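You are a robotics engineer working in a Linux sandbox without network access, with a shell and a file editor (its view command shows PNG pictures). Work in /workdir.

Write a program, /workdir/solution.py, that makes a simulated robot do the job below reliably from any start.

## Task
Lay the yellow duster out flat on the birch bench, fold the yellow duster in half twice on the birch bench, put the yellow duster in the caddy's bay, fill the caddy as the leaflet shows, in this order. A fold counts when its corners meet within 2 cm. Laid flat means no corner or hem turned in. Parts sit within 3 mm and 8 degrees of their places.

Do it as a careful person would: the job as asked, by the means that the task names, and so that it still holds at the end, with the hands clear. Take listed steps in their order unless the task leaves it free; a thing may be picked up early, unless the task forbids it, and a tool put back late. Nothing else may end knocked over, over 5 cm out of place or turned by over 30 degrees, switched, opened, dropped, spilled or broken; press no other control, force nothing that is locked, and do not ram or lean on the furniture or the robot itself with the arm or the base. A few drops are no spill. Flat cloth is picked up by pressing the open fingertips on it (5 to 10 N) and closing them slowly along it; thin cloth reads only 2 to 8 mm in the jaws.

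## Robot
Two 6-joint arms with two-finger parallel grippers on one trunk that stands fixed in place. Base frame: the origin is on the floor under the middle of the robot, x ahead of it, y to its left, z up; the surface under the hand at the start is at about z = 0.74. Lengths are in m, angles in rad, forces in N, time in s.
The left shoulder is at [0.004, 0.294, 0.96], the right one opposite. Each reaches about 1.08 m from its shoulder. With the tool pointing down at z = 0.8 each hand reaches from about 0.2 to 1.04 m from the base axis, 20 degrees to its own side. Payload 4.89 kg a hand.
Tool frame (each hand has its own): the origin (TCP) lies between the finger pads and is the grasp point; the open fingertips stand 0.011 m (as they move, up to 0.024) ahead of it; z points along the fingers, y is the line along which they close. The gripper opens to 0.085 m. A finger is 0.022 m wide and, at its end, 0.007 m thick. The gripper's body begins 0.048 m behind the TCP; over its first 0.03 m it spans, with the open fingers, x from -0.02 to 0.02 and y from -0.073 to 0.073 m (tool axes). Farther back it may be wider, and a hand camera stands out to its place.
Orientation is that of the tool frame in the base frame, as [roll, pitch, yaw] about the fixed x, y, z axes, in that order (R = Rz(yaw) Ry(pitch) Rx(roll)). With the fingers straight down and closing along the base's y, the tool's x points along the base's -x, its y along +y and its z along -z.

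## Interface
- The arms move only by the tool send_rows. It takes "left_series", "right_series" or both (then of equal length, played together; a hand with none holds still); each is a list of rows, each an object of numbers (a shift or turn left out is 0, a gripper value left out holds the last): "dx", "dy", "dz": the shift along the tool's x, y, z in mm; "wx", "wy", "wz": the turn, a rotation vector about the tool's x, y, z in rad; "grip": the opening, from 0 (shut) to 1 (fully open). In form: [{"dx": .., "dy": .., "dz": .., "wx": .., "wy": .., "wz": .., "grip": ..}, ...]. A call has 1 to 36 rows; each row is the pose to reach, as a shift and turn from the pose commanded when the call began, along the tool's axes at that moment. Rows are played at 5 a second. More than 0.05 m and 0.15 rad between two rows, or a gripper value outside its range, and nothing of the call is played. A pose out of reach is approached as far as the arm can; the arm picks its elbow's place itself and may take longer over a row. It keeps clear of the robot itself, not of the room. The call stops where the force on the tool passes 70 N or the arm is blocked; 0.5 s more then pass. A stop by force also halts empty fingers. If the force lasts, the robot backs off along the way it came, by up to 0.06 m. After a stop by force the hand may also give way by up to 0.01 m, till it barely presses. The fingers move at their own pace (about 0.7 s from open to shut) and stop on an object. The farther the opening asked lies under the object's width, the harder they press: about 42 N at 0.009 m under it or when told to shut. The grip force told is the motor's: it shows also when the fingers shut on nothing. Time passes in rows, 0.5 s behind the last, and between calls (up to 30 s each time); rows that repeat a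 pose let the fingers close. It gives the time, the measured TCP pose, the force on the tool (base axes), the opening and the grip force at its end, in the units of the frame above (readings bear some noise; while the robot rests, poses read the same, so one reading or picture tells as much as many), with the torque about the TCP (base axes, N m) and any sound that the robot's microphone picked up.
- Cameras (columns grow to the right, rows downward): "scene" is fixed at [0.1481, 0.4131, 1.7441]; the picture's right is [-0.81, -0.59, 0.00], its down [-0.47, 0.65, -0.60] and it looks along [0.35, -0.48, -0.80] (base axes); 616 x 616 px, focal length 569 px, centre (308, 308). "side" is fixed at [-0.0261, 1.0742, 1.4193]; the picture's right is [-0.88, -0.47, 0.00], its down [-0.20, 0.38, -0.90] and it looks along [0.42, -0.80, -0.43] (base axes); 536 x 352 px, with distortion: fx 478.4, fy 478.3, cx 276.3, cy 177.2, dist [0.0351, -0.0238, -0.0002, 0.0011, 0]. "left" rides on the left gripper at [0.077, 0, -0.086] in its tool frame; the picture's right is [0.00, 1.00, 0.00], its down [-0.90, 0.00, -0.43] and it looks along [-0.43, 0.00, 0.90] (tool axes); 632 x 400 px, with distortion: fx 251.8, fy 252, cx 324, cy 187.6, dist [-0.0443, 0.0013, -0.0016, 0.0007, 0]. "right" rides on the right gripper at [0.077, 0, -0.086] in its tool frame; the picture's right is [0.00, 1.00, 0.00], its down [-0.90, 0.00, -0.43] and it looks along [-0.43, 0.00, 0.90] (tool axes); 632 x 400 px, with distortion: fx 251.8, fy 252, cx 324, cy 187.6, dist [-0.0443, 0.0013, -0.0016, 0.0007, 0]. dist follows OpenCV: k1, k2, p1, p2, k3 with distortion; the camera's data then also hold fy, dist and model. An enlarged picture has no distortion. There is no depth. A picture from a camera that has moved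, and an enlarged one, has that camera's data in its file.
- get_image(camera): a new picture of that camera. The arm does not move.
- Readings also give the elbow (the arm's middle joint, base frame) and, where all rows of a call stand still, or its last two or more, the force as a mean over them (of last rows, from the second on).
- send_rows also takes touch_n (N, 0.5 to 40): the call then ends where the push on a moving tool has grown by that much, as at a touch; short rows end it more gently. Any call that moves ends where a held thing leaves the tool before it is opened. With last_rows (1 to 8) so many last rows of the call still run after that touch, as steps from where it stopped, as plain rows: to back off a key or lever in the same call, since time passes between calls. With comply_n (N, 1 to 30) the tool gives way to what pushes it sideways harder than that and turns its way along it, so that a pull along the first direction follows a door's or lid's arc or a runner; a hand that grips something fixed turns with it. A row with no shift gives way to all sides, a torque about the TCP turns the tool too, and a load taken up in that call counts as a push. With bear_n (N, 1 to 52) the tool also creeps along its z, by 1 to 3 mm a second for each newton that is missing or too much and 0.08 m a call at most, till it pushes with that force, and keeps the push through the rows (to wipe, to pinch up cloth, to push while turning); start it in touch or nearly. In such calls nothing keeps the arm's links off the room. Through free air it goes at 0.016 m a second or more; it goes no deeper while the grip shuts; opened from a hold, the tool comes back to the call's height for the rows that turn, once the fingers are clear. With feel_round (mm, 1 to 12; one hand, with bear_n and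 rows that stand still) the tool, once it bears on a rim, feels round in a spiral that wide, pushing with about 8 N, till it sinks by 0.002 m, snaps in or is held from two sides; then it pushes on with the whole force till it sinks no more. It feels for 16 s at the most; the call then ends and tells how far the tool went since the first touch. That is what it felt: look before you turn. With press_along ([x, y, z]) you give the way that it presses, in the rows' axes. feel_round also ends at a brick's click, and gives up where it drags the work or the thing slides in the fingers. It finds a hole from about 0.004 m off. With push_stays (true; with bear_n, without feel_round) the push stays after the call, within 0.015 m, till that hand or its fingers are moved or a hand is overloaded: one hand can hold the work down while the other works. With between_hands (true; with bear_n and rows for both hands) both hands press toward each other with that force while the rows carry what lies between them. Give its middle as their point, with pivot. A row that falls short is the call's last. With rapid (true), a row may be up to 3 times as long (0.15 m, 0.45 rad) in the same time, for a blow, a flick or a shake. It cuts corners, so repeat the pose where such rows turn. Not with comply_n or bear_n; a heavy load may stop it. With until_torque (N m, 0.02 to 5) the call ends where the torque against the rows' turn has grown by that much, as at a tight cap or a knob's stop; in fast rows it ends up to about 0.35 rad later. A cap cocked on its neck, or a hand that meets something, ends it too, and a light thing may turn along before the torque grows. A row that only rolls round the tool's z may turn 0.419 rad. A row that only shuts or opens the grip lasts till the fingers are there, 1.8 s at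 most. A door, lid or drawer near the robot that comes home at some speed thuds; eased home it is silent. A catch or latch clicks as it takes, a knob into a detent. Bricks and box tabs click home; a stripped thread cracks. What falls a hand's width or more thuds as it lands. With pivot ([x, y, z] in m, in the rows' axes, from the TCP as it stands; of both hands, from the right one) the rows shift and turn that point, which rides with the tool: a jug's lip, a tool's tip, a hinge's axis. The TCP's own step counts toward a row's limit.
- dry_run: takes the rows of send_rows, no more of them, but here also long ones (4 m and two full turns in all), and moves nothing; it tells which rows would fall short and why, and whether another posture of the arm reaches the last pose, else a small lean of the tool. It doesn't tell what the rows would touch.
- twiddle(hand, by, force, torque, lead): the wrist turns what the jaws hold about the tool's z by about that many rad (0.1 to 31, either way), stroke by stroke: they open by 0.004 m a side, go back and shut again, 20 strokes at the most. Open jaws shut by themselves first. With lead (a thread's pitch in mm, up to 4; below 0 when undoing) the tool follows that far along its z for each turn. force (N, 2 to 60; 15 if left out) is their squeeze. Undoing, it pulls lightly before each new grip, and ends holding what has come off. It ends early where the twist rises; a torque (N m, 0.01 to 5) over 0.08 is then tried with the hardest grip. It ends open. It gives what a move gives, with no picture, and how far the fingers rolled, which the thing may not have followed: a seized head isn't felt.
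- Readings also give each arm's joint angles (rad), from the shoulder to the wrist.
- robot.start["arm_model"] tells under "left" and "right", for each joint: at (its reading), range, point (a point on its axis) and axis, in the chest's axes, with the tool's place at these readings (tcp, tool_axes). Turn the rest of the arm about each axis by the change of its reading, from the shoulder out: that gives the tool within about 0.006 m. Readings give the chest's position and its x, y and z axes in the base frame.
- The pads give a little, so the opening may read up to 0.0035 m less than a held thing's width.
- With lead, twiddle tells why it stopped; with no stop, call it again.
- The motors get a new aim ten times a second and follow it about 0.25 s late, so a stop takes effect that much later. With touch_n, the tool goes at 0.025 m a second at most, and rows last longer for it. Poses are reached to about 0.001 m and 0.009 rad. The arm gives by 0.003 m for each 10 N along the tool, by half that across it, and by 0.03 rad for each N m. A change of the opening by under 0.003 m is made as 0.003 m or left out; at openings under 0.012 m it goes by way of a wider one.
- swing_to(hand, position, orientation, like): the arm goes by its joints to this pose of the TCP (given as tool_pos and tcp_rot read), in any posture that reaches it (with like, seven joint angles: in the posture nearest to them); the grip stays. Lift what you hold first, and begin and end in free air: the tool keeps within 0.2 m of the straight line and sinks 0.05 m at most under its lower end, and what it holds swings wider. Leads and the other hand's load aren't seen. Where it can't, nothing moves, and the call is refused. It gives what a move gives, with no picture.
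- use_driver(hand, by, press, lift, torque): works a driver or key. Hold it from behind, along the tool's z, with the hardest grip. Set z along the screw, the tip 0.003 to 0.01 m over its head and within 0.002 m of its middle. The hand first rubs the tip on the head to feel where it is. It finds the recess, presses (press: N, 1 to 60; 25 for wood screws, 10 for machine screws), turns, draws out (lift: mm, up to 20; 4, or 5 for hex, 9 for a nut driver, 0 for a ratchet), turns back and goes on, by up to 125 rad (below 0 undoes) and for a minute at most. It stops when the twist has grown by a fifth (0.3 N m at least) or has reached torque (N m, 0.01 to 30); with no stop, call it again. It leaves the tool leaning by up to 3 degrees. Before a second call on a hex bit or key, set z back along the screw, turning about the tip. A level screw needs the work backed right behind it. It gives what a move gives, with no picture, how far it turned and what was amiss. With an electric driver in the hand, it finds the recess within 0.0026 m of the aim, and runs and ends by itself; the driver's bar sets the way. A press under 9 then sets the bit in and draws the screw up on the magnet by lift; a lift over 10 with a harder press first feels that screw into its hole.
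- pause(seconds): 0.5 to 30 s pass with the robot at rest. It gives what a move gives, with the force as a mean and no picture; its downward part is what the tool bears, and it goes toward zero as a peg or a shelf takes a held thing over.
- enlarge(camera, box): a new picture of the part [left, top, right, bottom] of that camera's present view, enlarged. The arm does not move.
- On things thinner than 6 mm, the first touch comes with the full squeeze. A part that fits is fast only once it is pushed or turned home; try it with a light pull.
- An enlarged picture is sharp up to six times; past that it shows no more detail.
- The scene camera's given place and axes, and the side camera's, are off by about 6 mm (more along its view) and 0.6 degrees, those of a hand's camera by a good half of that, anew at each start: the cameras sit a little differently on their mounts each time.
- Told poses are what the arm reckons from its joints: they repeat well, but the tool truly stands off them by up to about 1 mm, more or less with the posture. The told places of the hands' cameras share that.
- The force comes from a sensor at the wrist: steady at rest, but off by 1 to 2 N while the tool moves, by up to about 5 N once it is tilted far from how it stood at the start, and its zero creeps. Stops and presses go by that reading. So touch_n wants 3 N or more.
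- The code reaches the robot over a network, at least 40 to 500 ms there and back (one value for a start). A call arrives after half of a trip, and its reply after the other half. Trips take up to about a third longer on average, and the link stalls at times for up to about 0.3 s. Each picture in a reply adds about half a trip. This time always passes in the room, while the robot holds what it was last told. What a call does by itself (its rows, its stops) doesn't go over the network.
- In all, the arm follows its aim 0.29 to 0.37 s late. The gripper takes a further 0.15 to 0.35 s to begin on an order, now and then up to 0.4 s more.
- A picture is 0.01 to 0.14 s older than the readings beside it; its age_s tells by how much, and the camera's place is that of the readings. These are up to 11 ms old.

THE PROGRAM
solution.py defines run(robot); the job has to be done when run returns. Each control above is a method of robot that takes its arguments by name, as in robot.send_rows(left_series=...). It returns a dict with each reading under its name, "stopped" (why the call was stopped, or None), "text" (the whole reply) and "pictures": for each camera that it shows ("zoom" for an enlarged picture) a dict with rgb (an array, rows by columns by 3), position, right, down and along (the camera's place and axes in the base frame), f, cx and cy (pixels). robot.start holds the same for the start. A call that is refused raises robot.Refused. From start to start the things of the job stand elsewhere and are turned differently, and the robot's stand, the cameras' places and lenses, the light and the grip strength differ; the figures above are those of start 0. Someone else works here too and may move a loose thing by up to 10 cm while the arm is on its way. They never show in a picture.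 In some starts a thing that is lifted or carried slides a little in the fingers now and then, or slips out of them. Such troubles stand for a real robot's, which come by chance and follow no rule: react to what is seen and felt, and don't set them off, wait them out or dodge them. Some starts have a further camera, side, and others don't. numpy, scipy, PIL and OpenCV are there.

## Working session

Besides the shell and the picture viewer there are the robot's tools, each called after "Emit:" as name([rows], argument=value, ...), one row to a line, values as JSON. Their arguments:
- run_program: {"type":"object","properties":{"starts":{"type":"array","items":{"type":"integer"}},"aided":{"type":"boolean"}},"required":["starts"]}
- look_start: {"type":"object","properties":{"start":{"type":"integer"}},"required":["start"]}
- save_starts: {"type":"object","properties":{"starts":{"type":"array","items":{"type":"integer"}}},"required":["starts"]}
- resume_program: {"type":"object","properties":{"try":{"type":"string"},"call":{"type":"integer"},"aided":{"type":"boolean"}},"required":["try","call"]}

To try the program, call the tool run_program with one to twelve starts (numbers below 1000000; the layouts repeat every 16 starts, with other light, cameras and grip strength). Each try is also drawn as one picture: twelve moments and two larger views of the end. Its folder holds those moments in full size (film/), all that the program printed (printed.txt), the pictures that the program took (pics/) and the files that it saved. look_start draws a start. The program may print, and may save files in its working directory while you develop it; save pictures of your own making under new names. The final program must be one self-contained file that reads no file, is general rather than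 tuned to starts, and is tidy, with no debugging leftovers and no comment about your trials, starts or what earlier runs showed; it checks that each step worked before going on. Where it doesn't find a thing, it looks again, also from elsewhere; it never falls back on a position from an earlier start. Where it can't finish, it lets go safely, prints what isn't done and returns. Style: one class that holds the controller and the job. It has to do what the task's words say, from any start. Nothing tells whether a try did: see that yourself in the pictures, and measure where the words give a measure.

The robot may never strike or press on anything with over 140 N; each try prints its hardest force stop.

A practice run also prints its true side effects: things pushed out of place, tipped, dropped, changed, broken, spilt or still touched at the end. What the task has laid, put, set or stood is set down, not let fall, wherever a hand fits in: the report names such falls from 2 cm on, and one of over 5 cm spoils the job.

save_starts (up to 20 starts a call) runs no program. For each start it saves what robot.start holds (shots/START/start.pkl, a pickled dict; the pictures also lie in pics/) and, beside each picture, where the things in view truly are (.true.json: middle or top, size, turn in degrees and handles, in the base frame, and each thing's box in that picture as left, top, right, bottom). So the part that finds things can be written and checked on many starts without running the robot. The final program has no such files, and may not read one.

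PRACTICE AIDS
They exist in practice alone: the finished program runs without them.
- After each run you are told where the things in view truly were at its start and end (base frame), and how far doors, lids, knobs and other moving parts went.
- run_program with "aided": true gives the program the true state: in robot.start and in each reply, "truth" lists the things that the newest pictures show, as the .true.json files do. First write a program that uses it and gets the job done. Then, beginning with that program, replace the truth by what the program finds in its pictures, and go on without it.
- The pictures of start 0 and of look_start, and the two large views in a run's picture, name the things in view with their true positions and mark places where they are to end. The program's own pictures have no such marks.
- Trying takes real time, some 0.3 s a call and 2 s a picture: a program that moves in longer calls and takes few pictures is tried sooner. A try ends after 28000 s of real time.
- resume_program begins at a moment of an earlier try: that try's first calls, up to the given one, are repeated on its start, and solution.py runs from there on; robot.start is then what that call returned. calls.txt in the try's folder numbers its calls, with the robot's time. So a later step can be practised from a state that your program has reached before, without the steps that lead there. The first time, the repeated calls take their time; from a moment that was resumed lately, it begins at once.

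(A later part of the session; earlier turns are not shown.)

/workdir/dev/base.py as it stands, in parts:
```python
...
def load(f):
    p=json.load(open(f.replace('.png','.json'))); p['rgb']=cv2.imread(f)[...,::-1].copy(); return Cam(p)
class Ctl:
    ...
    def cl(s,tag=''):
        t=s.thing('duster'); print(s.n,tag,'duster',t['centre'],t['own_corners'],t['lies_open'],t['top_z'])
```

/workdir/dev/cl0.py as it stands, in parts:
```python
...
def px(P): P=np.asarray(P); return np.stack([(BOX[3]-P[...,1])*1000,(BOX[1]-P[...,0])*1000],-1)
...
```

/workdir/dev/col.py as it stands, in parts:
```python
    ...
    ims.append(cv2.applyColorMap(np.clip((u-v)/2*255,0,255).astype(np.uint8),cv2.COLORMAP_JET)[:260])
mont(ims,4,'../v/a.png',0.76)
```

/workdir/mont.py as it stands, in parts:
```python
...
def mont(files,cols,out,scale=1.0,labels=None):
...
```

Emit:
run_program(starts=[0,1,2,4,7,10], aided=true)

```text
start 0: the program ran to its end; ended at 105 s after 53 calls; force stops 0; side effects: none; picture: runs/005_start0/film.png
truly, at the start (base frame, m): yellow duster middle [0.462, 0.335, 0.758], its own corners [[0.462, 0.3, 0.741], [0.361, 0.349, 0.751], [0.391, 0.268, 0.77], [0.593, 0.308, 0.741]], 29% lying open; birch bench top [0.685, 0.07, 0.74], turned 90.0 degrees; caddy's bay top [0.522, 0.105, 0.747], turned -40.0 degrees; finishing caddy middle [0.479, 0.053, 0.754], turned -40.0 degrees; pine stain bottle middle [0.529, -0.273, 0.783], turned -105.0 degrees; cherry stain bottle middle [0.432, -0.406, 0.752], turned 2.0 degrees; mahogany stain bottle middle [0.37, -0.171, 0.783], turned -170.0 degrees; walnut stain bottle middle [0.302, -0.306, 0.752], turned -90.0 degrees; ebony stain bottle middle [0.435, -0.335, 0.783], turned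 110.0 degrees; clear wax jar middle [0.374, -0.246, 0.772], turned -3.0 degrees; dark wax jar middle [0.51, -0.205, 0.772], turned -90.0 degrees; gilt cream jar middle [0.44, -0.27, 0.772], turned -90.0 degrees; stubby wax brush middle [0.58, -0.238, 0.81], turned -90.0 degrees; stubby wax brush middle [0.58, -0.302, 0.81], turned -90.0 degrees; stain board middle [0.475, -0.27, 0.756], turned -90.0 degrees; caddy leaflet middle [0.799, 0.128, 0.873], turned -97.0 degrees
truly, at the end (base frame, m): yellow duster middle [0.502, 0.398, 0.75], its own corners [[0.485, 0.407, 0.741], [0.568, 0.378, 0.747], [0.316, 0.423, 0.751], [0.551, 0.431, 0.769]], 31% lying open; birch bench top [0.685, 0.07, 0.74], turned 90.0 degrees; caddy's bay top [0.522, 0.105, 0.747], turned -40.0 degrees; finishing caddy middle [0.479, 0.053, 0.754], turned -40.0 degrees; pine stain bottle middle [0.529, -0.273, 0.783], turned -105.0 degrees; cherry stain bottle middle [0.432, -0.406, 0.752], turned 2.0 degrees; mahogany stain bottle middle [0.37, -0.171, 0.783], turned -170.0 degrees; walnut stain bottle middle [0.302, -0.306, 0.752], turned -90.0 degrees; ebony stain bottle middle [0.435, -0.335, 0.783], turned 110.0 degrees; clear wax jar middle [0.374, -0.246, 0.772], turned -3.0 degrees; dark wax jar middle [0.51, -0.205, 0.772], turned -90.0 degrees; gilt cream jar middle [0.44, -0.27, 0.772], turned -90.0 degrees; stubby wax brush middle [0.58, -0.238, 0.81], turned -90.0 degrees; stubby wax brush middle [0.58, -0.302, 0.81], turned -90.0 degrees; stain board middle [0.475, -0.27, 0.756], turned -90.0 degrees; caddy leaflet middle [0.799, 0.128, 0.873], turned -97.0 degrees
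, 0.453, 0.743], [0.518, 0.31, 0.745]] 0.45 0.773
angles [289.32076822926047, 195.26401658058455, 96.80694906530388, 356.79227818386624]
{'right': (array([0.3639, 0.3358]), np.float64(-0.11224778411577975), 0), 'left': (array([0.5314, 0.4338]), np.float64(-1.8541670357607105), 0)}
edge 0.19411095752056717 -1.0413436815246189 1.0
  note 32 None ['right hand out of reach, approached as far as the arm can: row 16 (row 16: the arm would meet the other arm; short by 0.018 m and 0.035 rad)']
  note 33 None ['right hand out of reach, approached as far as the arm can: row 3 (row 3: the arm would meet the other arm; short by 0.016 m and 0.0 rad)']
  note 34 None []
34 pinched t 79.4 right [0.3654, 0.3288, 0.766] err [0. 0. 0.] F [1.3, -0.3, 6.6] w 0.0 24.9
34 pinched t 79.4 left [0.531, 0.4336, 0.765] err [0. 0. 0.] F [-4.5, -2.2, 19.8] w 0.0017 41.7
  note 35 stopped in row 2 (right hand): the held thing left the tool; the commanded pose is now the measured one ['right hand out of reach, approached as far as the arm can: row 1 (row 1: the arm would meet the other arm; short by 0.007 m and 0.0 rad)']
  note 38 None ['left hand out of reach, approached as far as the arm can: row 2 (row 2: the arm would meet the other arm; short by 0.035 m and 0.0 rad)', 'the right wrist leant on something, up to 9 N']
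  note 39 None ['left hand out of reach, approached as far as the arm can: row 1 (row 1: the arm would meet the other arm; short by 0.026 m and 0.122 rad)']
40 d 0.090 duster [0.503, 0.388, 0.897] [[0.514, 0.409, 0.99], [0.462, 0.339, 0.799], [0.466, 0.413, 1.035], [0.481, 0.442, 0.827]] 0.11 1.035
[-0.3, -0.4, -0.9] [-0.3, -0.2, -0.3]
41 d 0.095 duster [0.503, 0.392, 0.887] [[0.523, 0.418, 0.942], [0.462, 0.353, 0.797], [0.466, 0.418, 1.035], [0.477, 0.462, 0.831]] 0.13 1.035
[0.5, -0.3, 0.1] [-0.3, -0.4, 0.5]
42 d 0.100 duster [0.503, 0.395, 0.876] [[0.574, 0.411, 0.862], [0.454, 0.361, 0.796], [0.467, 0.423, 1.035], [0.494, 0.472, 0.834]] 0.14 1.035
[0.5, -0.6, -0.6] [0.2, -0.1, 0.6]
43 d 0.105 duster [0.499, 0.398, 0.866] [[0.569, 0.359, 0.76], [0.466, 0.362, 0.797], [0.466, 0.428, 1.035], [0.486, 0.458, 0.821]] 0.14 1.035
[0.6, -0.7, -0.6] [0.0, 0.4, 0.9]
44 d 0.110 duster [0.5, 0.399, 0.862] [[0.556, 0.344, 0.749], [0.48, 0.36, 0.799], [0.466, 0.433, 1.035], [0.488, 0.457, 0.82]] 0.15 1.035
[0.4, -0.5, -0.7] [0.1, 0.0, -0.1]
53 look duster [0.502, 0.398, 0.75] [[0.485, 0.407, 0.741], [0.568, 0.378, 0.747], [0.316, 0.423, 0.751], [0.551, 0.431, 0.769]] 0.31 0.777

start 1: the program ran to its end; ended at 103 s after 53 calls; force stops 0; side effects: none; picture: runs/005_start1/film.png
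truly, at the start (base frame, m): yellow duster middle [0.619, 0.317, 0.757], its own corners [[0.61, 0.281, 0.741], [0.542, 0.321, 0.741], [0.64, 0.234, 0.753], [0.755, 0.308, 0.741]], 28% lying open; birch bench top [0.785, 0.07, 0.74], turned 90.0 degrees; caddy's bay top [0.663, -0.039, 0.747], turned -93.0 degrees; finishing caddy middle [0.596, -0.035, 0.754], turned -93.0 degrees; pine stain bottle middle [0.392, -0.202, 0.752], turned -85.0 degrees; cherry stain bottle middle [0.599, -0.264, 0.783], turned -96.0 degrees; mahogany stain bottle middle [0.449, -0.282, 0.783], turned 129.0 degrees; walnut stain bottle middle [0.746, -0.178, 0.752], turned -89.0 degrees; ebony stain bottle middle [0.479, -0.238, 0.783], turned -180.0 degrees; clear wax jar middle [0.476, -0.42, 0.759], turned -3.0 degrees; dark wax jar middle [0.569, -0.336, 0.772], turned 140.0 degrees; gilt cream jar middle [0.648, -0.364, 0.772], turned 82.0 degrees; stubby wax brush middle [0.68, -0.238, 0.81], turned -90.0 degrees; stubby wax brush middle [0.68, -0.302, 0.81], turned -90.0 degrees; stain board middle [0.575, -0.27, 0.756], turned -90.0 degrees; caddy leaflet middle [0.906, 0.075, 0.873], turned -86.0 degrees
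truly, at the end (base frame, m): yellow duster middle [0.577, 0.414, 0.755], its own corners [[0.575, 0.362, 0.741], [0.667, 0.397, 0.75], [0.418, 0.432, 0.742], [0.641, 0.315, 0.741]], 30% lying open; birch bench top [0.785, 0.07, 0.74], turned 90.0 degrees; caddy's bay top [0.663, -0.039, 0.747], turned -93.0 degrees; finishing caddy middle [0.596, -0.035, 0.754], turned -93.0 degrees; pine stain bottle middle [0.392, -0.202, 0.752], turned -85.0 degrees; cherry stain bottle middle [0.599, -0.264, 0.783], turned -96.0 degrees; mahogany stain bottle middle [0.449, -0.282, 0.783], turned 129.0 degrees; walnut stain bottle middle [0.746, -0.178, 0.752], turned -89.0 degrees; ebony stain bottle middle [0.479, -0.238, 0.783], turned -180.0 degrees; clear wax jar middle [0.476, -0.42, 0.759], turned -3.0 degrees; dark wax jar middle [0.569, -0.336, 0.772], turned 140.0 degrees; gilt cream jar middle [0.648, -0.364, 0.772], turned 82.0 degrees; stubby wax brush middle [0.68, -0.238, 0.81], turned -90.0 degrees; stubby wax brush middle [0.68, -0.302, 0.81], turned -90.0 degrees; stain board middle [0.575, -0.27, 0.756], turned -90.0 degrees; teal t-shirt middle [0.753, 0.595, 0.774], its own corners (two of the hem, then the upper outer ends) [[0.822, 0.595, 0.742], [0.766, 0.595, 0.741], [0.725, 0.689, 0.741], [0.812, 0.513, 0.745]], the middle of its top edge [0.662, 0.601, 0.741], 21% lying open
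, 0.741], [0.659, 0.365, 0.748], [0.444, 0.338, 0.766]] 0.44 0.768
  note 20 None []
20 pinched t 43.7 left [0.637, 0.3452, 0.7665] err [0. 0. 0.] F [-1.0, 0.0, 7.5] w 0.0083 24.4
30 look duster [0.592, 0.346, 0.754] [[0.677, 0.338, 0.756], [0.669, 0.337, 0.761], [0.415, 0.309, 0.749], [0.667, 0.293, 0.741]] 0.28 0.783
angles [173.26243724756094, 242.2007191577016, 32.81902250509356, 93.87340515423408]
{'right': (array([0.6538, 0.308 ]), np.float64(2.291507362344975), 0), 'left': (array([0.4306, 0.3215]), np.float64(0.6758331240101755), 0)}
edge 0.22360484232247133 1.5104559398411088 1.0
  note 32 None ['right hand out of reach, approached as far as the arm can: row 13 (row 13: joint 3 at its end (1 is at the shoulder); short by 0.022 m and 0.087 rad)']
  note 33 None ['right hand out of reach, approached as far as the arm can: row 2 (row 2: joint 3 at its end (1 is at the shoulder); short by 0.019 m and 0.017 rad)']
  note 34 None []
34 pinched t 76.8 right [0.6449, 0.2946, 0.7664] err [0. 0. 0.] F [0.8, -0.3, 6.7] w 0.0 18.1
34 pinched t 76.8 left [0.4314, 0.3211, 0.7659] err [0. 0. 0.] F [1.2, -0.9, 5.7] w 0.0014 25.2
  note 38 None ['right hand out of reach, approached as far as the arm can: row 1 (row 1: joint 3 at its end (1 is at the shoulder); short by 0.033 m and 0.0 rad)']
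40 d 0.090 duster [0.605, 0.378, 0.861] [[0.632, 0.351, 0.746], [0.587, 0.342, 0.783], [0.565, 0.415, 1.024], [0.542, 0.369, 0.805]] 0.13 1.034
[0.4, -0.6, 0.3] [-0.2, 0.4, -0.7]
41 d 0.095 duster [0.604, 0.382, 0.861] [[0.633, 0.352, 0.746], [0.587, 0.346, 0.783], [0.565, 0.42, 1.024], [0.541, 0.373, 0.805]] 0.13 1.034
[1.4, -0.2, 0.2] [-0.5, 0.6, -0.3]
42 d 0.100 duster [0.604, 0.385, 0.861] [[0.634, 0.354, 0.746], [0.589, 0.347, 0.783], [0.565, 0.425, 1.024], [0.542, 0.373, 0.805]] 0.13 1.034
[-0.1, -0.6, -0.1] [-0.5, 0.0, -0.5]
43 d 0.105 duster [0.605, 0.39, 0.861] [[0.634, 0.36, 0.746], [0.589, 0.352, 0.783], [0.565, 0.43, 1.024], [0.542, 0.378, 0.805]] 0.13 1.034
[0.2, -0.9, -0.5] [0.4, 0.5, -0.8]
44 d 0.110 duster [0.605, 0.394, 0.861] [[0.634, 0.364, 0.746], [0.589, 0.357, 0.783], [0.565, 0.434, 1.024], [0.543, 0.382, 0.804]] 0.13 1.034
[0.1, 0.2, -0.2] [0.1, 0.3, -0.5]
  note 46 None ['right hand out of reach, approached as far as the arm can: row 3 (row 3: joint 3 at its end (1 is at the shoulder); short by 0.039 m and 0.0 rad)']
53 look duster [0.577, 0.414, 0.755] [[0.575, 0.362, 0.741], [0.667, 0.397, 0.75], [0.418, 0.432, 0.742], [0.641, 0.315, 0.741]] 0.3 0.796

start 2: the program ran to its end; ended at 102 s after 53 calls; force stops 0; side effects: none; picture: runs/005_start2/film.png
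truly, at the start (base frame, m): yellow duster middle [0.564, 0.318, 0.753], its own corners [[0.543, 0.282, 0.741], [0.468, 0.325, 0.741], [0.623, 0.28, 0.764], [0.702, 0.315, 0.741]], 28% lying open; birch bench top [0.685, 0.07, 0.74], turned 90.0 degrees; caddy's bay top [0.538, 0.026, 0.747], turned -83.0 degrees; finishing caddy middle [0.471, 0.018, 0.754], turned -83.0 degrees; pine stain bottle middle [0.307, -0.283, 0.752], turned 90.0 degrees; cherry stain bottle middle [0.645, -0.187, 0.752], turned 89.0 degrees; mahogany stain bottle middle [0.5, -0.176, 0.783], turned -108.0 degrees; walnut stain bottle middle [0.643, -0.344, 0.752], turned 88.0 degrees; ebony stain bottle middle [0.427, -0.267, 0.783], turned 143.0 degrees; clear wax jar middle [0.353, -0.224, 0.772], turned -81.0 degrees; dark wax jar middle [0.485, -0.339, 0.772], turned -111.0 degrees; gilt cream jar middle [0.513, -0.24, 0.772], turned -21.0 degrees; stubby wax brush middle [0.58, -0.238, 0.81], turned -90.0 degrees; stubby wax brush middle [0.58, -0.302, 0.81], turned -90.0 degrees; caddy leaflet middle [0.812, 0.061, 0.873], turned -85.0 degrees; stain board middle [0.475, -0.27, 0.756], turned -90.0 degrees
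truly, at the end (base frame, m): yellow duster middle [0.455, 0.329, 0.751], its own corners [[0.54, 0.326, 0.752], [0.458, 0.346, 0.741], [0.528, 0.315, 0.747], [0.333, 0.347, 0.776]], 36% lying open; birch bench top [0.685, 0.07, 0.74], turned 90.0 degrees; caddy's bay top [0.538, 0.026, 0.747], turned -83.0 degrees; finishing caddy middle [0.471, 0.018, 0.754], turned -83.0 degrees; pine stain bottle middle [0.307, -0.283, 0.752], turned 90.0 degrees; cherry stain bottle middle [0.645, -0.187, 0.752], turned 89.0 degrees; mahogany stain bottle middle [0.5, -0.176, 0.783], turned -108.0 degrees; walnut stain bottle middle [0.643, -0.344, 0.752], turned 88.0 degrees; ebony stain bottle middle [0.427, -0.267, 0.783], turned 143.0 degrees; clear wax jar middle [0.353, -0.224, 0.772], turned -81.0 degrees; dark wax jar middle [0.485, -0.339, 0.772], turned -111.0 degrees; gilt cream jar middle [0.513, -0.24, 0.772], turned -21.0 degrees; stubby wax brush middle [0.58, -0.238, 0.81], turned -90.0 degrees; stubby wax brush middle [0.58, -0.302, 0.81], turned -90.0 degrees; stain board middle [0.475, -0.27, 0.756], turned -90.0 degrees; caddy leaflet middle [0.812, 0.061, 0.873], turned -85.0 degrees
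of reach, approached as far as the arm can: row 1 (row 1: joint 6 at its end (1 is at the shoulder); short by 0.016 m and 0.122 rad)']
  note 40 None ['right hand out of reach, approached as far as the arm can: row 1 (row 1: joint 6 at its end (1 is at the shoulder); short by 0.017 m and 0.14 rad)']
40 d 0.090 duster [0.455, 0.329, 0.751] [[0.54, 0.326, 0.752], [0.458, 0.346, 0.741], [0.528, 0.315, 0.747], [0.333, 0.347, 0.776]] 0.36 0.776
[-0.6, 0.1, -0.2] [0.1, -0.3, 0.4]
  note 41 None ['right hand out of reach, approached as far as the arm can: row 1 (row 1: joint 6 at its end (1 is at the shoulder); short by 0.017 m and 0.14 rad)']
41 d 0.095 duster [0.455, 0.329, 0.751] [[0.54, 0.326, 0.752], [0.458, 0.346, 0.741], [0.528, 0.315, 0.747], [0.333, 0.347, 0.776]] 0.36 0.776
[-0.4, -0.3, -0.2] [-0.1, -0.7, -0.6]
  note 42 None ['right hand out of reach, approached as far as the arm can: row 1 (row 1: joint 6 at its end (1 is at the shoulder); short by 0.017 m and 0.14 rad)']
42 d 0.100 duster [0.455, 0.329, 0.751] [[0.54, 0.326, 0.752], [0.458, 0.346, 0.741], [0.528, 0.315, 0.747], [0.333, 0.347, 0.776]] 0.36 0.776
[-0.3, -0.5, 0.0] [-0.2, -0.3, 0.3]
  note 43 None ['right hand out of reach, approached as far as the arm can: row 1 (row 1: joint 6 at its end (1 is at the shoulder); short by 0.017 m and 0.14 rad)']
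43 d 0.105 duster [0.455, 0.329, 0.751] [[0.54, 0.326, 0.752], [0.458, 0.346, 0.741], [0.528, 0.315, 0.747], [0.333, 0.347, 0.776]] 0.36 0.776
[-0.3, -0.3, -0.2] [-0.1, -0.5, -0.4]
  note 44 None ['right hand out of reach, approached as far as the arm can: row 1 (row 1: joint 6 at its end (1 is at the shoulder); short by 0.017 m and 0.14 rad)']
44 d 0.110 duster [0.455, 0.329, 0.751] [[0.54, 0.326, 0.752], [0.458, 0.346, 0.741], [0.528, 0.315, 0.747], [0.333, 0.347, 0.776]] 0.36 0.776
[-0.6, 0.5, -0.3] [0.3, -0.4, 0.1]
  note 46 None ['right hand out of reach, approached as far as the arm can: row 1 (row 1: joint 6 at its end (1 is at the shoulder); short by 0.02 m and 0.14 rad)']
  note 47 None ['right hand out of reach, approached as far as the arm can: row 1 (row 1: joint 6 at its end (1 is at the shoulder); short by 0.004 m and 0.14 rad)']
  note 48 None ['right hand out of reach, approached as far as the arm can: row 1 (row 1: joint 6 at its end (1 is at the shoulder); short by 0.008 m and 0.122 rad)']
53 look duster [0.455, 0.329, 0.751] [[0.54, 0.326, 0.752], [0.458, 0.346, 0.741], [0.528, 0.315, 0.747], [0.333, 0.347, 0.776]] 0.36 0.776

start 4: the program ran to its end; ended at 112 s after 53 calls; force stops 2, the hardest at 82 N; side effects: none; picture: runs/005_start4/film.png
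truly, at the start (base frame, m): yellow duster middle [0.628, 0.272, 0.755], its own corners [[0.626, 0.248, 0.741], [0.516, 0.257, 0.743], [0.605, 0.319, 0.77], [0.722, 0.241, 0.741]], 23% lying open; birch bench top [0.785, 0.02, 0.74], turned 90.0 degrees; caddy's bay top [0.65, 0.024, 0.747], turned -85.0 degrees; finishing caddy middle [0.583, 0.018, 0.754], turned -85.0 degrees; pine stain bottle middle [0.497, -0.311, 0.783], turned -16.0 degrees; cherry stain bottle middle [0.541, -0.235, 0.783], turned 113.0 degrees; mahogany stain bottle middle [0.59, -0.37, 0.783], turned 111.0 degrees; walnut stain bottle middle [0.632, -0.24, 0.783], turned -135.0 degrees; ebony stain bottle middle [0.698, -0.226, 0.783], turned 118.0 degrees; clear wax jar middle [0.496, -0.377, 0.772], turned -92.0 degrees; dark wax jar middle [0.632, -0.316, 0.772], turned -17.0 degrees; gilt cream jar middle [0.563, -0.314, 0.772], turned -92.0 degrees; stubby wax brush middle [0.704, -0.287, 0.81], turned -92.0 degrees; stubby wax brush middle [0.702, -0.351, 0.81], turned -92.0 degrees; stain board middle [0.598, -0.315, 0.756], turned -92.0 degrees; caddy leaflet middle [0.907, -0.069, 0.873], turned -90.0 degrees
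truly, at the end (base frame, m): yellow duster middle [0.538, 0.286, 0.748], its own corners [[0.613, 0.324, 0.758], [0.682, 0.256, 0.741], [0.629, 0.312, 0.752], [0.504, 0.281, 0.75]], 38% lying open; birch bench top [0.785, 0.02, 0.74], turned 90.0 degrees; caddy's bay top [0.65, 0.024, 0.747], turned -85.0 degrees; finishing caddy middle [0.583, 0.018, 0.754], turned -85.0 degrees; pine stain bottle middle [0.497, -0.311, 0.783], turned -16.0 degrees; cherry stain bottle middle [0.541, -0.235, 0.783], turned 113.0 degrees; mahogany stain bottle middle [0.59, -0.37, 0.783], turned 111.0 degrees; walnut stain bottle middle [0.632, -0.24, 0.783], turned -135.0 degrees; ebony stain bottle middle [0.698, -0.226, 0.783], turned 118.0 degrees; clear wax jar middle [0.496, -0.377, 0.772], turned -92.0 degrees; dark wax jar middle [0.632, -0.316, 0.772], turned -17.0 degrees; gilt cream jar middle [0.563, -0.314, 0.772], turned -92.0 degrees; stubby wax brush middle [0.704, -0.287, 0.81], turned -92.0 degrees; stubby wax brush middle [0.702, -0.351, 0.81], turned -92.0 degrees; stain board middle [0.598, -0.315, 0.756], turned -92.0 degrees; teal t-shirt middle [0.754, 0.545, 0.774], its own corners (two of the hem, then the upper outer ends) [[0.823, 0.545, 0.742], [0.766, 0.545, 0.741], [0.725, 0.639, 0.741], [0.813, 0.463, 0.745]], the middle of its top edge [0.663, 0.55, 0.741], 21% lying open
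6671918]
{'right': (array([0.6143, 0.2984]), np.float64(-2.3959909080924877), 0), 'left': (array([0.5112, 0.2997]), np.float64(1.203622492774263), 0)}
edge 0.1031342192942782 1.5588194860117799 1.0
  note 32 stopped in row 10 (right hand): the force on the tool passed its limit at 70 N (the readings are from after the stop) (hand on the other arm); the commanded pose is now the measured one ['right hand out of reach, approached as far as the arm can: row 10 (row 10: the arm would meet the other arm; short by 0.023 m and 0.017 rad)', 'stops so far: 1, the hardest at 70 N']
  note 33 None ['right hand out of reach, approached as far as the arm can: row 3 (row 3: the arm would meet the other arm; short by 0.015 m and 0.0 rad)', 'stops so far: 1, the hardest at 70 N']
  note 34 None ['stops so far: 1, the hardest at 70 N']
34 pinched t 80.0 right [0.5753, 0.2395, 0.7988] err [0. 0. 0.] F [-30.7, -25.1, -2.0] w 0.0 31.0
34 pinched t 80.0 left [0.5358, 0.3067, 0.8155] err [0. 0. 0.] F [30.6, 25.0, 1.8] w 0.0 29.9
  note 38 stopped in row 2 (right hand): the force on the tool passed its limit at 82 N (the readings are from after the stop) (hand on the other arm); the commanded pose is now the measured one ['stops so far: 2, the hardest at 82 N']
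40 d 0.090 duster [0.538, 0.286, 0.748] [[0.613, 0.324, 0.758], [0.682, 0.256, 0.741], [0.629, 0.312, 0.752], [0.504, 0.281, 0.75]] 0.38 0.776
[-0.3, -0.3, -0.4] [-0.2, -0.2, 0.5]
41 d 0.095 duster [0.538, 0.286, 0.748] [[0.613, 0.324, 0.758], [0.682, 0.256, 0.741], [0.629, 0.312, 0.752], [0.504, 0.281, 0.75]] 0.38 0.776
[-0.2, -0.7, -0.7] [-0.5, 0.6, 0.4]
42 d 0.100 duster [0.538, 0.286, 0.748] [[0.613, 0.324, 0.758], [0.682, 0.256, 0.741], [0.629, 0.312, 0.752], [0.504, 0.281, 0.75]] 0.38 0.776
[-0.5, -0.4, -0.4] [-0.1, 0.4, 0.4]
43 d 0.105 duster [0.538, 0.286, 0.748] [[0.613, 0.324, 0.758], [0.682, 0.256, 0.741], [0.629, 0.312, 0.752], [0.504, 0.281, 0.75]] 0.38 0.776
[-0.2, -0.9, -1.6] [-0.1, 0.3, 0.5]
44 d 0.110 duster [0.538, 0.286, 0.748] [[0.613, 0.324, 0.758], [0.682, 0.256, 0.741], [0.629, 0.312, 0.752], [0.504, 0.281, 0.75]] 0.38 0.776
[-0.2, -1.1, -0.8] [-0.3, 0.2, 0.4]
  note 46 None ['right hand out of reach, approached as far as the arm can: row 3 (row 3: joint 3 at its end (1 is at the shoulder); short by 0.011 m and 0.0 rad)', 'stops so far: 2, the hardest at 82 N']
53 look duster [0.538, 0.286, 0.748] [[0.613, 0.324, 0.758], [0.682, 0.256, 0.741], [0.629, 0.312, 0.752], [0.504, 0.281, 0.75]] 0.38 0.776

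start 7: the program ran to its end; ended at 97 s after 49 calls; force stops 0; side effects: none; picture: runs/005_start7/film.png
truly, at the start (base frame, m): yellow duster middle [0.557, 0.267, 0.754], its own corners [[0.544, 0.231, 0.741], [0.465, 0.274, 0.741], [0.482, 0.222, 0.767], [0.705, 0.248, 0.741]], 32% lying open; birch bench top [0.735, 0.07, 0.74], turned 90.0 degrees; caddy's bay top [0.479, -0.004, 0.747], turned 86.0 degrees; finishing caddy middle [0.546, -0.008, 0.754], turned 86.0 degrees; pine stain bottle middle [0.636, -0.186, 0.783], turned 86.0 degrees; cherry stain bottle middle [0.554, -0.137, 0.765], turned -174.0 degrees; mahogany stain bottle middle [0.574, -0.237, 0.783], turned -46.0 degrees; walnut stain bottle middle [0.682, -0.415, 0.752], turned -1.0 degrees; ebony stain bottle middle [0.483, -0.297, 0.783], turned 103.0 degrees; clear wax jar middle [0.492, -0.196, 0.772], turned -109.0 degrees; dark wax jar middle [0.559, -0.344, 0.772], turned -10.0 degrees; gilt cream jar middle [0.347, -0.201, 0.759], turned 86.0 degrees; stubby wax brush middle [0.637, -0.238, 0.81], turned -92.0 degrees; stubby wax brush middle [0.635, -0.302, 0.81], turned -92.0 degrees; caddy leaflet middle [0.861, 0.074, 0.873], turned -86.0 degrees; stain board middle [0.531, -0.267, 0.756], turned -92.0 degrees
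truly, at the end (base frame, m): yellow duster middle [0.415, 0.328, 0.751], its own corners [[0.378, 0.394, 0.783], [0.446, 0.342, 0.741], [0.38, 0.411, 0.751], [0.322, 0.202, 0.756]], 31% lying open; birch bench top [0.735, 0.07, 0.74], turned 90.0 degrees; caddy's bay top [0.479, -0.004, 0.747], turned 86.0 degrees; finishing caddy middle [0.546, -0.008, 0.754], turned 86.0 degrees; pine stain bottle middle [0.636, -0.186, 0.783], turned 86.0 degrees; cherry stain bottle middle [0.554, -0.137, 0.765], turned -174.0 degrees; mahogany stain bottle middle [0.574, -0.237, 0.783], turned -46.0 degrees; walnut stain bottle middle [0.682, -0.415, 0.752], turned -1.0 degrees; ebony stain bottle middle [0.483, -0.297, 0.783], turned 103.0 degrees; clear wax jar middle [0.492, -0.196, 0.772], turned -109.0 degrees; dark wax jar middle [0.559, -0.344, 0.772], turned -10.0 degrees; gilt cream jar middle [0.347, -0.201, 0.759], turned 86.0 degrees; stubby wax brush middle [0.637, -0.238, 0.81], turned -92.0 degrees; stubby wax brush middle [0.635, -0.302, 0.81], turned -92.0 degrees; stain board middle [0.531, -0.267, 0.756], turned -92.0 degrees; teal t-shirt middle [0.703, 0.595, 0.774], its own corners (two of the hem, then the upper outer ends) [[0.772, 0.595, 0.742], [0.716, 0.595, 0.741], [0.675, 0.689, 0.741], [0.762, 0.513, 0.745]], the middle of its top edge [0.612, 0.601, 0.741], 21% lying open
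4 look duster [0.557, 0.267, 0.754] [[0.544, 0.231, 0.741], [0.465, 0.274, 0.741], [0.482, 0.222, 0.767], [0.705, 0.248, 0.741]] 0.32 0.782
  note 7 None []
7 pinched t 15.1 left [0.6828, 0.2466, 0.7652] err [0. 0. 0.] F [0.6, -0.4, 6.3] w 0.0021 35.3
17 look duster [0.519, 0.325, 0.746] [[0.59, 0.343, 0.75], [0.569, 0.327, 0.741], [0.587, 0.353, 0.747], [0.368, 0.332, 0.778]] 0.44 0.778
  note 20 None []
20 pinched t 40.6 left [0.5691, 0.348, 0.7662] err [0. 0. 0.] F [-1.7, 0.4, 5.6] w 0.0084 29.1
30 look duster [0.435, 0.332, 0.751] [[0.365, 0.348, 0.762], [0.45, 0.361, 0.741], [0.377, 0.344, 0.759], [0.549, 0.299, 0.775]] 0.24 0.78
angles [316.82274239554, 357.7090106560756, 356.24223870054067, 94.42344463755967]
{'right': (array([0.5343, 0.3126]), np.float64(2.3935884666882368), 0), 'left': (array([0.3748, 0.3306]), np.float64(-1.05730341865585), 0)}
edge 0.16052424402306745 1.4585792568888518 1.0
  note 34 None []
34 pinched t 71.5 right [0.535, 0.3118, 0.7641] err [0. 0. 0.] F [-1.1, -1.5, 7.8] w 0.0024 34.6
34 pinched t 71.5 left [0.3739, 0.3304, 0.7675] err [0. 0. 0.] F [-0.4, 0.2, 5.0] w 0.0033 34.5
  note 38 None ['right hand out of reach, approached as far as the arm can: row 6 (row 6: joint 3 at its end (1 is at the shoulder); short by 0.033 m and 0.0 rad)']
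  note 39 None ['right hand out of reach, approached as far as the arm can: row 11 (row 11: joint 6 at its end (1 is at the shoulder); short by 0.006 m and 0.087 rad)']
  note 40 None ['right hand out of reach, approached as far as the arm can: row 1 (row 1: joint 6 at its end (1 is at the shoulder); short by 0.014 m and 0.087 rad)']
40 d 0.090 duster [0.534, 0.349, 1.007] [[0.523, 0.402, 1.05], [0.503, 0.416, 0.91], [0.517, 0.411, 1.029], [0.53, 0.239, 1.057]] 0.19 1.058
[-5.9, -26.4, 1.5] [4.8, 26.4, -1.5]
  note 42 None ['right hand out of reach, approached as far as the arm can: row 1 (row 1: joint 6 at its end (1 is at the shoulder); short by 0.033 m and 0.035 rad)']
  note 43 None ['right hand out of reach, approached as far as the arm can: row 6 (row 6: joint 6 at its end (1 is at the shoulder); short by 0.019 m and 0.035 rad)']
49 look duster [0.415, 0.328, 0.751] [[0.378, 0.394, 0.783], [0.446, 0.342, 0.741], [0.38, 0.411, 0.751], [0.322, 0.202, 0.756]] 0.31 0.784

start 10: the program ran to its end; ended at 106 s after 49 calls; force stops 0; side effects: none; picture: runs/005_start10/film.png
truly, at the start (base frame, m): yellow duster middle [0.517, 0.228, 0.756], its own corners [[0.521, 0.203, 0.744], [0.434, 0.223, 0.741], [0.528, 0.167, 0.766], [0.654, 0.203, 0.741]], 29% lying open; birch bench top [0.685, 0.02, 0.74], turned 90.0 degrees; caddy's bay top [0.417, -0.087, 0.747], turned 176.0 degrees; finishing caddy middle [0.421, -0.02, 0.754], turned 176.0 degrees; pine stain bottle middle [0.391, -0.357, 0.783], turned -82.0 degrees; cherry stain bottle middle [0.453, -0.412, 0.783], turned 93.0 degrees; mahogany stain bottle middle [0.458, -0.261, 0.783], turned -150.0 degrees; walnut stain bottle middle [0.558, -0.407, 0.783], turned 169.0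 degrees; ebony stain bottle middle [0.488, -0.342, 0.783], turned -11.0 degrees; clear wax jar middle [0.376, -0.414, 0.772], turned 133.0 degrees; dark wax jar middle [0.593, -0.254, 0.772], turned -109.0 degrees; gilt cream jar middle [0.348, -0.249, 0.772], turned -50.0 degrees; stubby wax brush middle [0.583, -0.304, 0.81], turned -93.0 degrees; stubby wax brush middle [0.58, -0.368, 0.81], turned -93.0 degrees; stain board middle [0.477, -0.331, 0.756], turned -93.0 degrees; caddy leaflet middle [0.786, 0.079, 0.873], turned -83.0 degrees
truly, at the end (base frame, m): yellow duster middle [0.515, 0.262, 0.746], its own corners [[0.366, 0.36, 0.741], [0.629, 0.374, 0.742], [0.636, 0.185, 0.741], [0.423, 0.27, 0.754]], 61% lying open; birch bench top [0.685, 0.02, 0.74], turned 90.0 degrees; caddy's bay top [0.417, -0.087, 0.747], turned 176.0 degrees; finishing caddy middle [0.421, -0.02, 0.754], turned 176.0 degrees; pine stain bottle middle [0.391, -0.357, 0.783], turned -82.0 degrees; cherry stain bottle middle [0.453, -0.412, 0.783], turned 93.0 degrees; mahogany stain bottle middle [0.458, -0.261, 0.783], turned -150.0 degrees; walnut stain bottle middle [0.558, -0.407, 0.783], turned 169.0 degrees; ebony stain bottle middle [0.488, -0.342, 0.783], turned -11.0 degrees; clear wax jar middle [0.376, -0.414, 0.772], turned 133.0 degrees; dark wax jar middle [0.593, -0.254, 0.772], turned -109.0 degrees; gilt cream jar middle [0.348, -0.249, 0.772], turned -50.0 degrees; stubby wax brush middle [0.583, -0.304, 0.81], turned -93.0 degrees; stubby wax brush middle [0.58, -0.368, 0.81], turned -93.0 degrees; stain board middle [0.477, -0.331, 0.756], turned -93.0 degrees; caddy leaflet middle [0.792, 0.099, 0.873], turned -87.0 degrees
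4 look duster [0.517, 0.228, 0.756] [[0.521, 0.203, 0.744], [0.434, 0.223, 0.741], [0.528, 0.167, 0.766], [0.654, 0.203, 0.741]] 0.29 0.79
  note 7 None []
7 pinched t 12.8 left [0.6332, 0.2095, 0.7657] err [0. 0. 0.] F [0.8, -1.5, 7.3] w 0.0067 28.2
17 look duster [0.469, 0.304, 0.752] [[0.543, 0.299, 0.754], [0.519, 0.332, 0.741], [0.554, 0.282, 0.757], [0.326, 0.3, 0.768]] 0.32 0.779
  note 20 None []
20 pinched t 43.5 left [0.4971, 0.3287, 0.7674] err [0. 0. 0.] F [-0.5, 0.6, 6.4] w 0.0048 3.6
30 look duster [0.431, 0.297, 0.749] [[0.379, 0.283, 0.766], [0.508, 0.423, 0.741], [0.556, 0.242, 0.741], [0.436, 0.272, 0.74]] 0.46 0.777
angles [343.59133058405206, 111.47466862065296, 141.7268402035604, 357.7090106560756]
{'right': (array([0.536 , 0.2429]), np.float64(3.097584794285654), 0), 'left': (array([0.4968, 0.4064]), np.float64(-2.163730165482017), 0)}
edge 0.16816554361453792 0.23523924593982204 -1.0
  note 34 None []
34 pinched t 81.2 right [0.5359, 0.244, 0.7657] err [0. 0. 0.] F [0.0, 2.8, 7.5] w 0.0026 34.4
34 pinched t 81.2 left [0.497, 0.4053, 0.7659] err [0. 0. 0.] F [0.7, -3.3, 2.2] w 0.0016 34.7
40 d 0.090 duster [0.468, 0.256, 0.939] [[0.46, 0.348, 0.787], [0.495, 0.374, 1.036], [0.497, 0.199, 1.018], [0.401, 0.212, 0.842]] 0.11 1.044
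[0.3, -11.2, 0.6] [-0.5, 11.7, 0.0]
49 look duster [0.515, 0.262, 0.746] [[0.366, 0.36, 0.741], [0.629, 0.374, 0.742], [0.636, 0.185, 0.741], [0.423, 0.27, 0.754]] 0.61 0.774
```

```bash
cd /workdir; ls -d runs/*; ls runs/005*
```

```text
runs/002_start4
runs/003_start3
runs/004_start3
runs/005_start0
runs/005_start1
runs/005_start10
runs/005_start2
runs/005_start4
runs/005_start7
runs/005_start0:
calls.txt
film
film.png
look1.pkl
look2.pkl
look3.pkl
look4.pkl
pics
printed.txt
solution.py

runs/005_start1:
calls.txt
film
film.png
look1.pkl
look2.pkl
look3.pkl
look4.pkl
pics
printed.txt
solution.py

runs/005_start10:
calls.txt
film
film.png
look1.pkl
look2.pkl
look3.pkl
look4.pkl
pics
printed.txt
solution.py

runs/005_start2:
calls.txt
film
film.png
look1.pkl
look2.pkl
look3.pkl
look4.pkl
pics
printed.txt
solution.py

runs/005_start4:
calls.txt
film
film.png
look1.pkl
look2.pkl
look3.pkl
look4.pkl
pics
printed.txt
solution.py

runs/005_start7:
calls.txt
film
film.png
look1.pkl
look2.pkl
look3.pkl
look4.pkl
pics
printed.txt
solution.py
```

```bash
cd /workdir/dev; cat > vl.py <<'E'
from base import *
exec(open('cl0.py').read())
import sys,glob; sys.path.append('..'); from mont import mont
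ims=[];lab=[];cols=int(sys.argv[1])
for d in sys.argv[2:]:
    fs=sorted(glob.glob(d+'/look*.pkl'),key=lambda f:(len(f),f))
    for f in fs:
        m,T,t,_=pickle.load(open(f,'rb')); im=T[...,::-1].copy()
        for k,p in enumerate(t['own_corners']):
            cv2.circle(im,tuple(px(p).astype(int)),4,(0,0,255) if p[2]<0.744 else (255,0,0),1); cv2.putText(im,str(k),tuple(px(p).astype(int)+5),0,0.45,(255,255,255),1)
        c=np.clip(np.argwhere(m).mean(0).astype(int),190,530)
        ims.append(im[c[0]-190:c[0]+190,c[1]-190:c[1]+190]); lab.append(f[-24:]+' %.2f'%t['lies_open'])
mont(ims,cols,'../v/a.png',min(1,1900/cols/380),lab)
E
python3 vl.py 8 ../runs/005*
```

```text
(no output)
```

View /workdir/v/a.png

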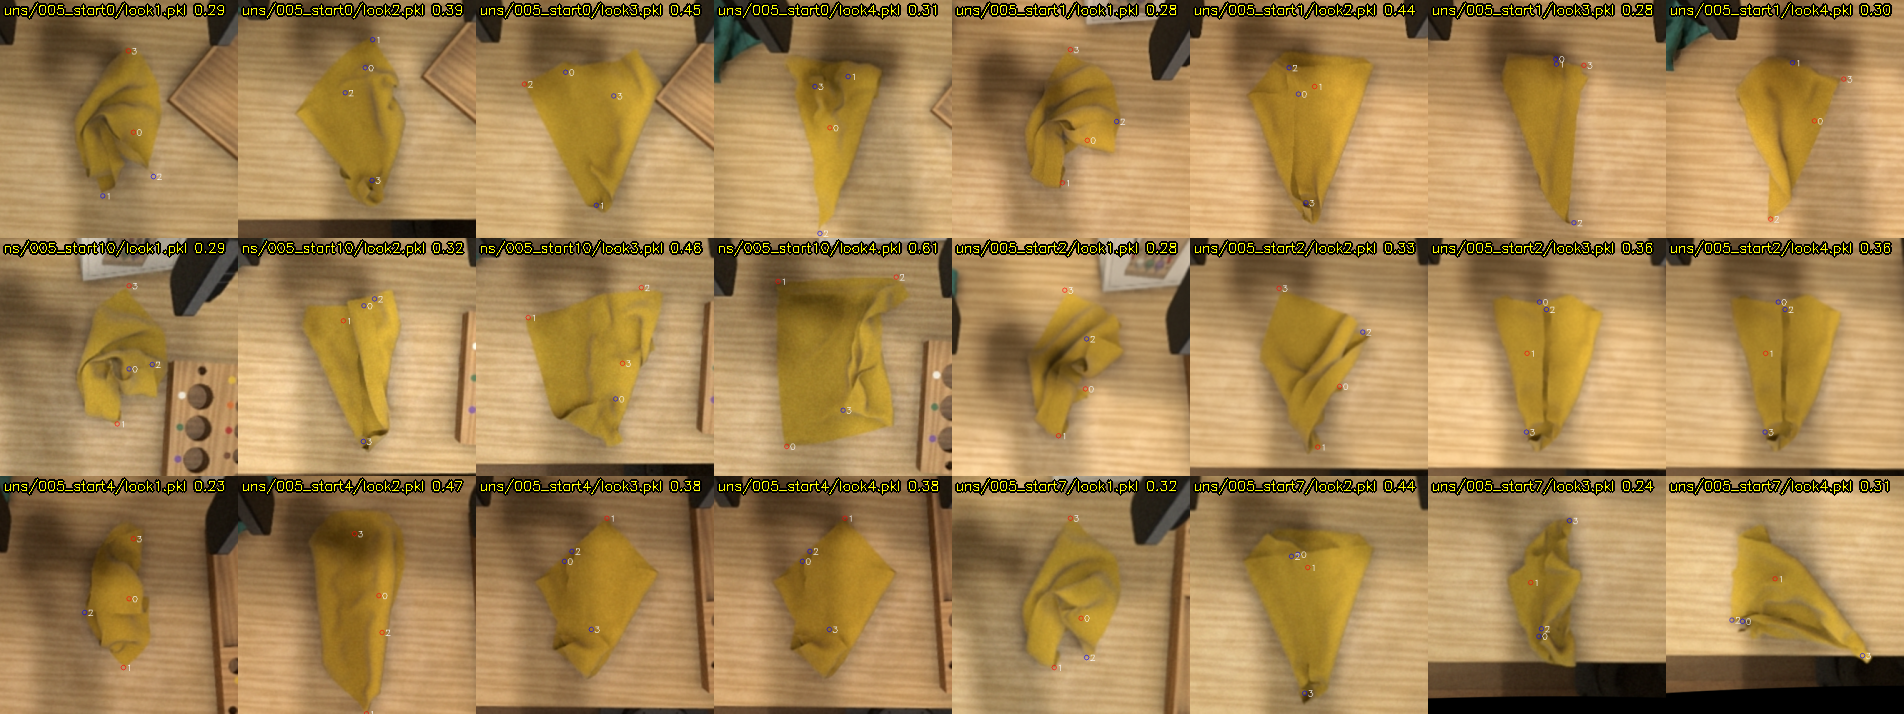

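```bash
cd /workdir/dev; mkdir -p src; cat > src/00_head.py <<'E'
"""Lay out and fold a duster, put it in a caddy, and fill the caddy with bottles, jars and brushes.

A hand's pose is the vector [x, y, z, yaw, lean x, lean y]: the tool points down, is turned by
yaw about the vertical (at 0 its camera is on the robot's side) and then leans so that the
fingers point along the horizontal vector 'lean', by that vector's length in rad.
"""
import itertools
from types import SimpleNamespace

import cv2
import numpy as np
from scipy import ndimage, optimize
from scipy.spatial.transform import Rotation

BENCH = 0.74                       # height of the bench top
BENCH_SIZE = (0.81, 1.31)
HANDS = ("left", "right")
OPEN = 0.085
DOWN = np.diag([-1.0, 1.0, -1.0])
UP = np.array([0.0, 0.0, 1.0])
E
cat > src/10_geom.py <<'E'


# ---------------------------------------------------------------- geometry

def unit(v):
    v = np.asarray(v, float)
    return v / np.maximum(np.linalg.norm(v, axis=-1, keepdims=True), 1e-12)


def length(v):
    return np.linalg.norm(v, axis=-1)


def wrap(angle):
    return (angle + np.pi) % (2 * np.pi) - np.pi


def heading(v):
    v = np.asarray(v)
    return np.arctan2(v[..., 1], v[..., 0])


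def way(angle):
    """The horizontal unit vector with this heading."""
    return np.stack([np.cos(angle), np.sin(angle)], -1)


def across(v):
    """A horizontal vector turned a quarter turn to the left."""
    v = np.asarray(v)
    return np.stack([-v[..., 1], v[..., 0]], -1)


def turned(v, angle):
    v = np.asarray(v, float)
    return v * np.cos(angle) + across(v) * np.sin(angle)


def at_height(xy, z):
    xy = np.asarray(xy, float)[..., :2]
    return np.concatenate([xy, np.broadcast_to(np.asarray(z, float)[..., None], xy.shape[:-1] + (1,))], -1)


def pose_of(place, yaw=0.0, lean=(0.0, 0.0)):
    return np.array([*place, yaw, *lean], float)


def raised(pose, by):
    return pose + np.array([0, 0, by, 0, 0, 0])


def axes_of(pose):
    """The tool's axes (as columns) at a pose, or at each of many."""
    pose = np.asarray(pose, float)
    flat = pose.reshape(-1, 6)
    swing = Rotation.from_rotvec(np.stack([flat[:, 5], -flat[:, 4], 0 * flat[:, 4]], 1))
    twist = Rotation.from_rotvec(flat[:, 3:4] * UP)
    return ((swing * twist).as_matrix() @ DOWN).reshape(pose.shape[:-1] + (3, 3))


def pose_from(place, axes):
    lean = unit(axes[:2, 2]) * np.arccos(np.clip(-axes[2, 2], -1, 1))
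    twist = Rotation.from_rotvec([-lean[1], lean[0], 0]).as_matrix() @ axes @ DOWN
    return pose_of(place, heading(twist[:, 0]), lean)


def tip_reach(opening):
    """How far the fingertips stand ahead of the TCP at this opening."""
    return np.sqrt(0.0575 ** 2 - (opening / 2 - 0.0055) ** 2) - 0.033


def hand_balls(opening):
    """Balls (x, y, z, radius in the tool frame) that cover the gripper and its camera."""
    half, tip = opening / 2, tip_reach(opening)
    balls = [(0, 0, -0.092, 0.040), (0, 0, -0.125, 0.042), (0.05, 0, -0.112, 0.018)]
    balls += [(0.082 + dx, dy, -0.098 + dx * 0.48, 0.019) for dx in (-0.011, 0.011) for dy in (-0.011, 0.011)]
    for side in (-1, 1):
        balls += [(x, side * (half + 0.0037), tip - z, 0.0037)
                  for x in (-0.0075, 0, 0.0075) for z in (0.0037, 0.010, 0.017, 0.025, 0.033)]
        balls += [(x, side * (half + y), tip - z, r) for x in (-0.007, 0.007)
                  for y, z, r in ((0.006, 0.030, 0.006), (0.009, 0.039, 0.008), (0.018, 0.048, 0.009),
                                  (0.024, 0.058, 0.008))]
        balls += [(0, side * (0.045 + half * 0.35), -0.062, 0.016), (0, side * (0.012 + half / 2), -0.058, 0.02)]
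    return np.array(balls)


def arm_balls(shoulder, poses):
    """Balls that cover the arm at each pose, their radii, and how far each pose is within reach.

    The arm is solved in the posture that it starts in, with the elbow up.
    """
    side = np.sign(shoulder[1])
    axes = axes_of(poses)
    along = axes[:, :, 2]
    wrist = poses[:, :3] - 0.242 * along
    span = length(wrist[:, :2] - shoulder[:2])
    pan = heading(wrist[:, :2] - shoulder[:2]) + side * np.arcsin(np.minimum(0.134 / span, 1))
    ahead = at_height(way(pan), 0.0)
    inward = -side * np.cross(UP, ahead)
    link = unit(np.cross(along, -side * inward))
    knuckle = wrist - 0.1 * link
    out, up = np.sum((knuckle - shoulder) * ahead, 1), knuckle[:, 2] - shoulder[2]
    reach = np.hypot(out, up)
    rise = np.arctan2(up, out) + np.arccos(np.clip((0.425 ** 2 + reach ** 2 - 0.392 ** 2) / (0.85 * reach), -1, 1))
    elbow = shoulder + 0.425 * (np.cos(rise)[:, None] * ahead + np.sin(rise)[:, None] * UP)
    forearm_end = knuckle - 0.134 * inward
    roll = np.arctan2(np.sum(np.cross(link, axes[:, :, 0]) * along, 1), -np.sum(link * axes[:, :, 0], 1))
    within = np.min([0.812 - reach, reach - 0.16, out - 0.07, span - 0.19, (2.98 - np.abs(roll)) * 0.1], 0)
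    capsules = [(shoulder + 0.04 * inward, shoulder + 0.16 * inward, 0.062, 3),
                (shoulder + 0.138 * inward, elbow + 0.138 * inward, 0.052, 8),
                (elbow + 0.15 * inward, elbow + 0.02 * inward, 0.06, 3),
                (elbow + 0.007 * inward, forearm_end + 0.007 * inward, 0.041, 10),
                (forearm_end - 0.013 * inward, knuckle, 0.042, 5),
                (knuckle - 0.02 * link, wrist, 0.042, 4),
                (wrist - 0.02 * along, wrist + 0.09 * along, 0.043, 4)]
    centres = np.stack([a + (b - a) * t for a, b, _, n in capsules for t in np.linspace(0, 1, n)], 1)
    return centres, np.array([r for _, _, r, n in capsules for _ in range(n)]), within


def box_gap(points, centre, yaw, half):
    """Distance of points from a box that is turned about the vertical."""
    offset = points - centre
    local = np.concatenate([turned(offset[..., :2], -yaw), offset[..., 2:]], -1)
    beyond = np.abs(local) - half
    return length(np.maximum(beyond, 0)) + np.minimum(beyond.max(-1), 0)


def cylinder_gap(points, foot, axis, height, radius):
    offset = points - foot
    up = offset @ axis
    beyond = np.stack([length(offset - up[..., None] * axis) - radius, np.abs(up - height / 2) - height / 2], -1)
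    return length(np.maximum(beyond, 0)) + np.minimum(beyond.max(-1), 0)
E
cat > chk_ik.py <<'E'
exec(open('src/00_head.py').read()); exec(open('src/10_geom.py').read())
import pickle
for s in (0,4,8):
    st=pickle.load(open(f'../shots/{s}/start.pkl','rb'))
    for h,sg in (('left',1),('right',-1)):
        p=pose_from(st[h+'_tool_pos'],Rotation.from_euler('xyz',st[h+'_tcp_rot']).as_matrix())
        c,r,w=arm_balls(np.array([0.06,0.42*sg,0.96]),p[None]); print(p.round(3),c[0,14].round(4),st[h+'_elbow'],w, (c[0,:,1]-r).min())
        print(st['arm_model'][h]['point'][0])
p=pose_of([0.5,0.2,0.9],0.7,[0.3,-0.2]); print(pose_from(p[:3],axes_of(p)),axes_of(p)[:,2])
E
python3 chk_ik.py
```

```text
[ 0.558  0.05   1.083  0.002 -0.     0.   ] [0.1637 0.3659 1.3687] [0.1632, 0.3661, 1.369] [0.18797736] 0.006693275378788832
[0.06, 0.42, 0.0]
[ 0.433 -0.355  0.989 -0.001  0.     0.   ] [-0.0486 -0.3921  1.37  ] [-0.049, -0.3921, 1.3698] [0.18451899] -0.5226573155340003
[0.06, -0.42, 0.0]
[6.20e-01 6.40e-02 1.02e+00 0.00e+00 1.00e-03 1.00e-03] [0.2146 0.3536 1.3503] [0.2139, 0.354, 1.3501] [0.18448273] 0.020344618056758315
[0.06, 0.42, 0.0]
[ 0.576 -0.447  1.035  0.002  0.002  0.   ] [ 0.0828 -0.4201  1.3844] [0.0831, -0.4199, 1.3839] [0.26629872] -0.5980256623327909
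[0.06, -0.42, 0.0]
[ 0.56   0.009  1.046  0.002  0.    -0.   ] [0.1877 0.3456 1.3585] [0.188, 0.346, 1.358] [0.18616674] -0.03423808342586222
[0.06, 0.42, 0.0]
[ 0.544 -0.542  1.056  0.     0.002 -0.   ] [ 0.0613 -0.4127  1.385 ] [0.0608, -0.4131, 1.3849] [0.24603984] -0.6617117115280037
[0.06, -0.42, 0.0]
[ 0.5  0.2  0.9  0.7  0.3 -0.2] [ 0.29354212 -0.19569475 -0.93570112]
```

```bash
cd /workdir/dev; cat > vl2.py <<'E'
from base import *
exec(open('cl0.py').read())
import sys,glob; sys.path.append('..'); from mont import mont
ims=[]
for f in sys.argv[1:]:
    m,T,t,_=pickle.load(open(f,'rb')); c=np.clip(np.argwhere(m).mean(0).astype(int),155,560)
    T=T[c[0]-155:c[0]+155,c[1]-155:c[1]+155]
    L=np.log(T.astype(np.float32)+4); w=2*L[...,1]-L[...,2]-L[...,0]
    ims+= [T[...,::-1].copy(), cv2.applyColorMap(np.clip(w/1.3*255,0,255).astype(np.uint8),cv2.COLORMAP_JET)]
mont(ims,4,'../v/a.png',1.5)
E
python3 vl2.py ../runs/005_start{0/look2,1/look2,10/look3,10/look4,4/look3,2/look2}.pkl
```

```text
(no output)
```

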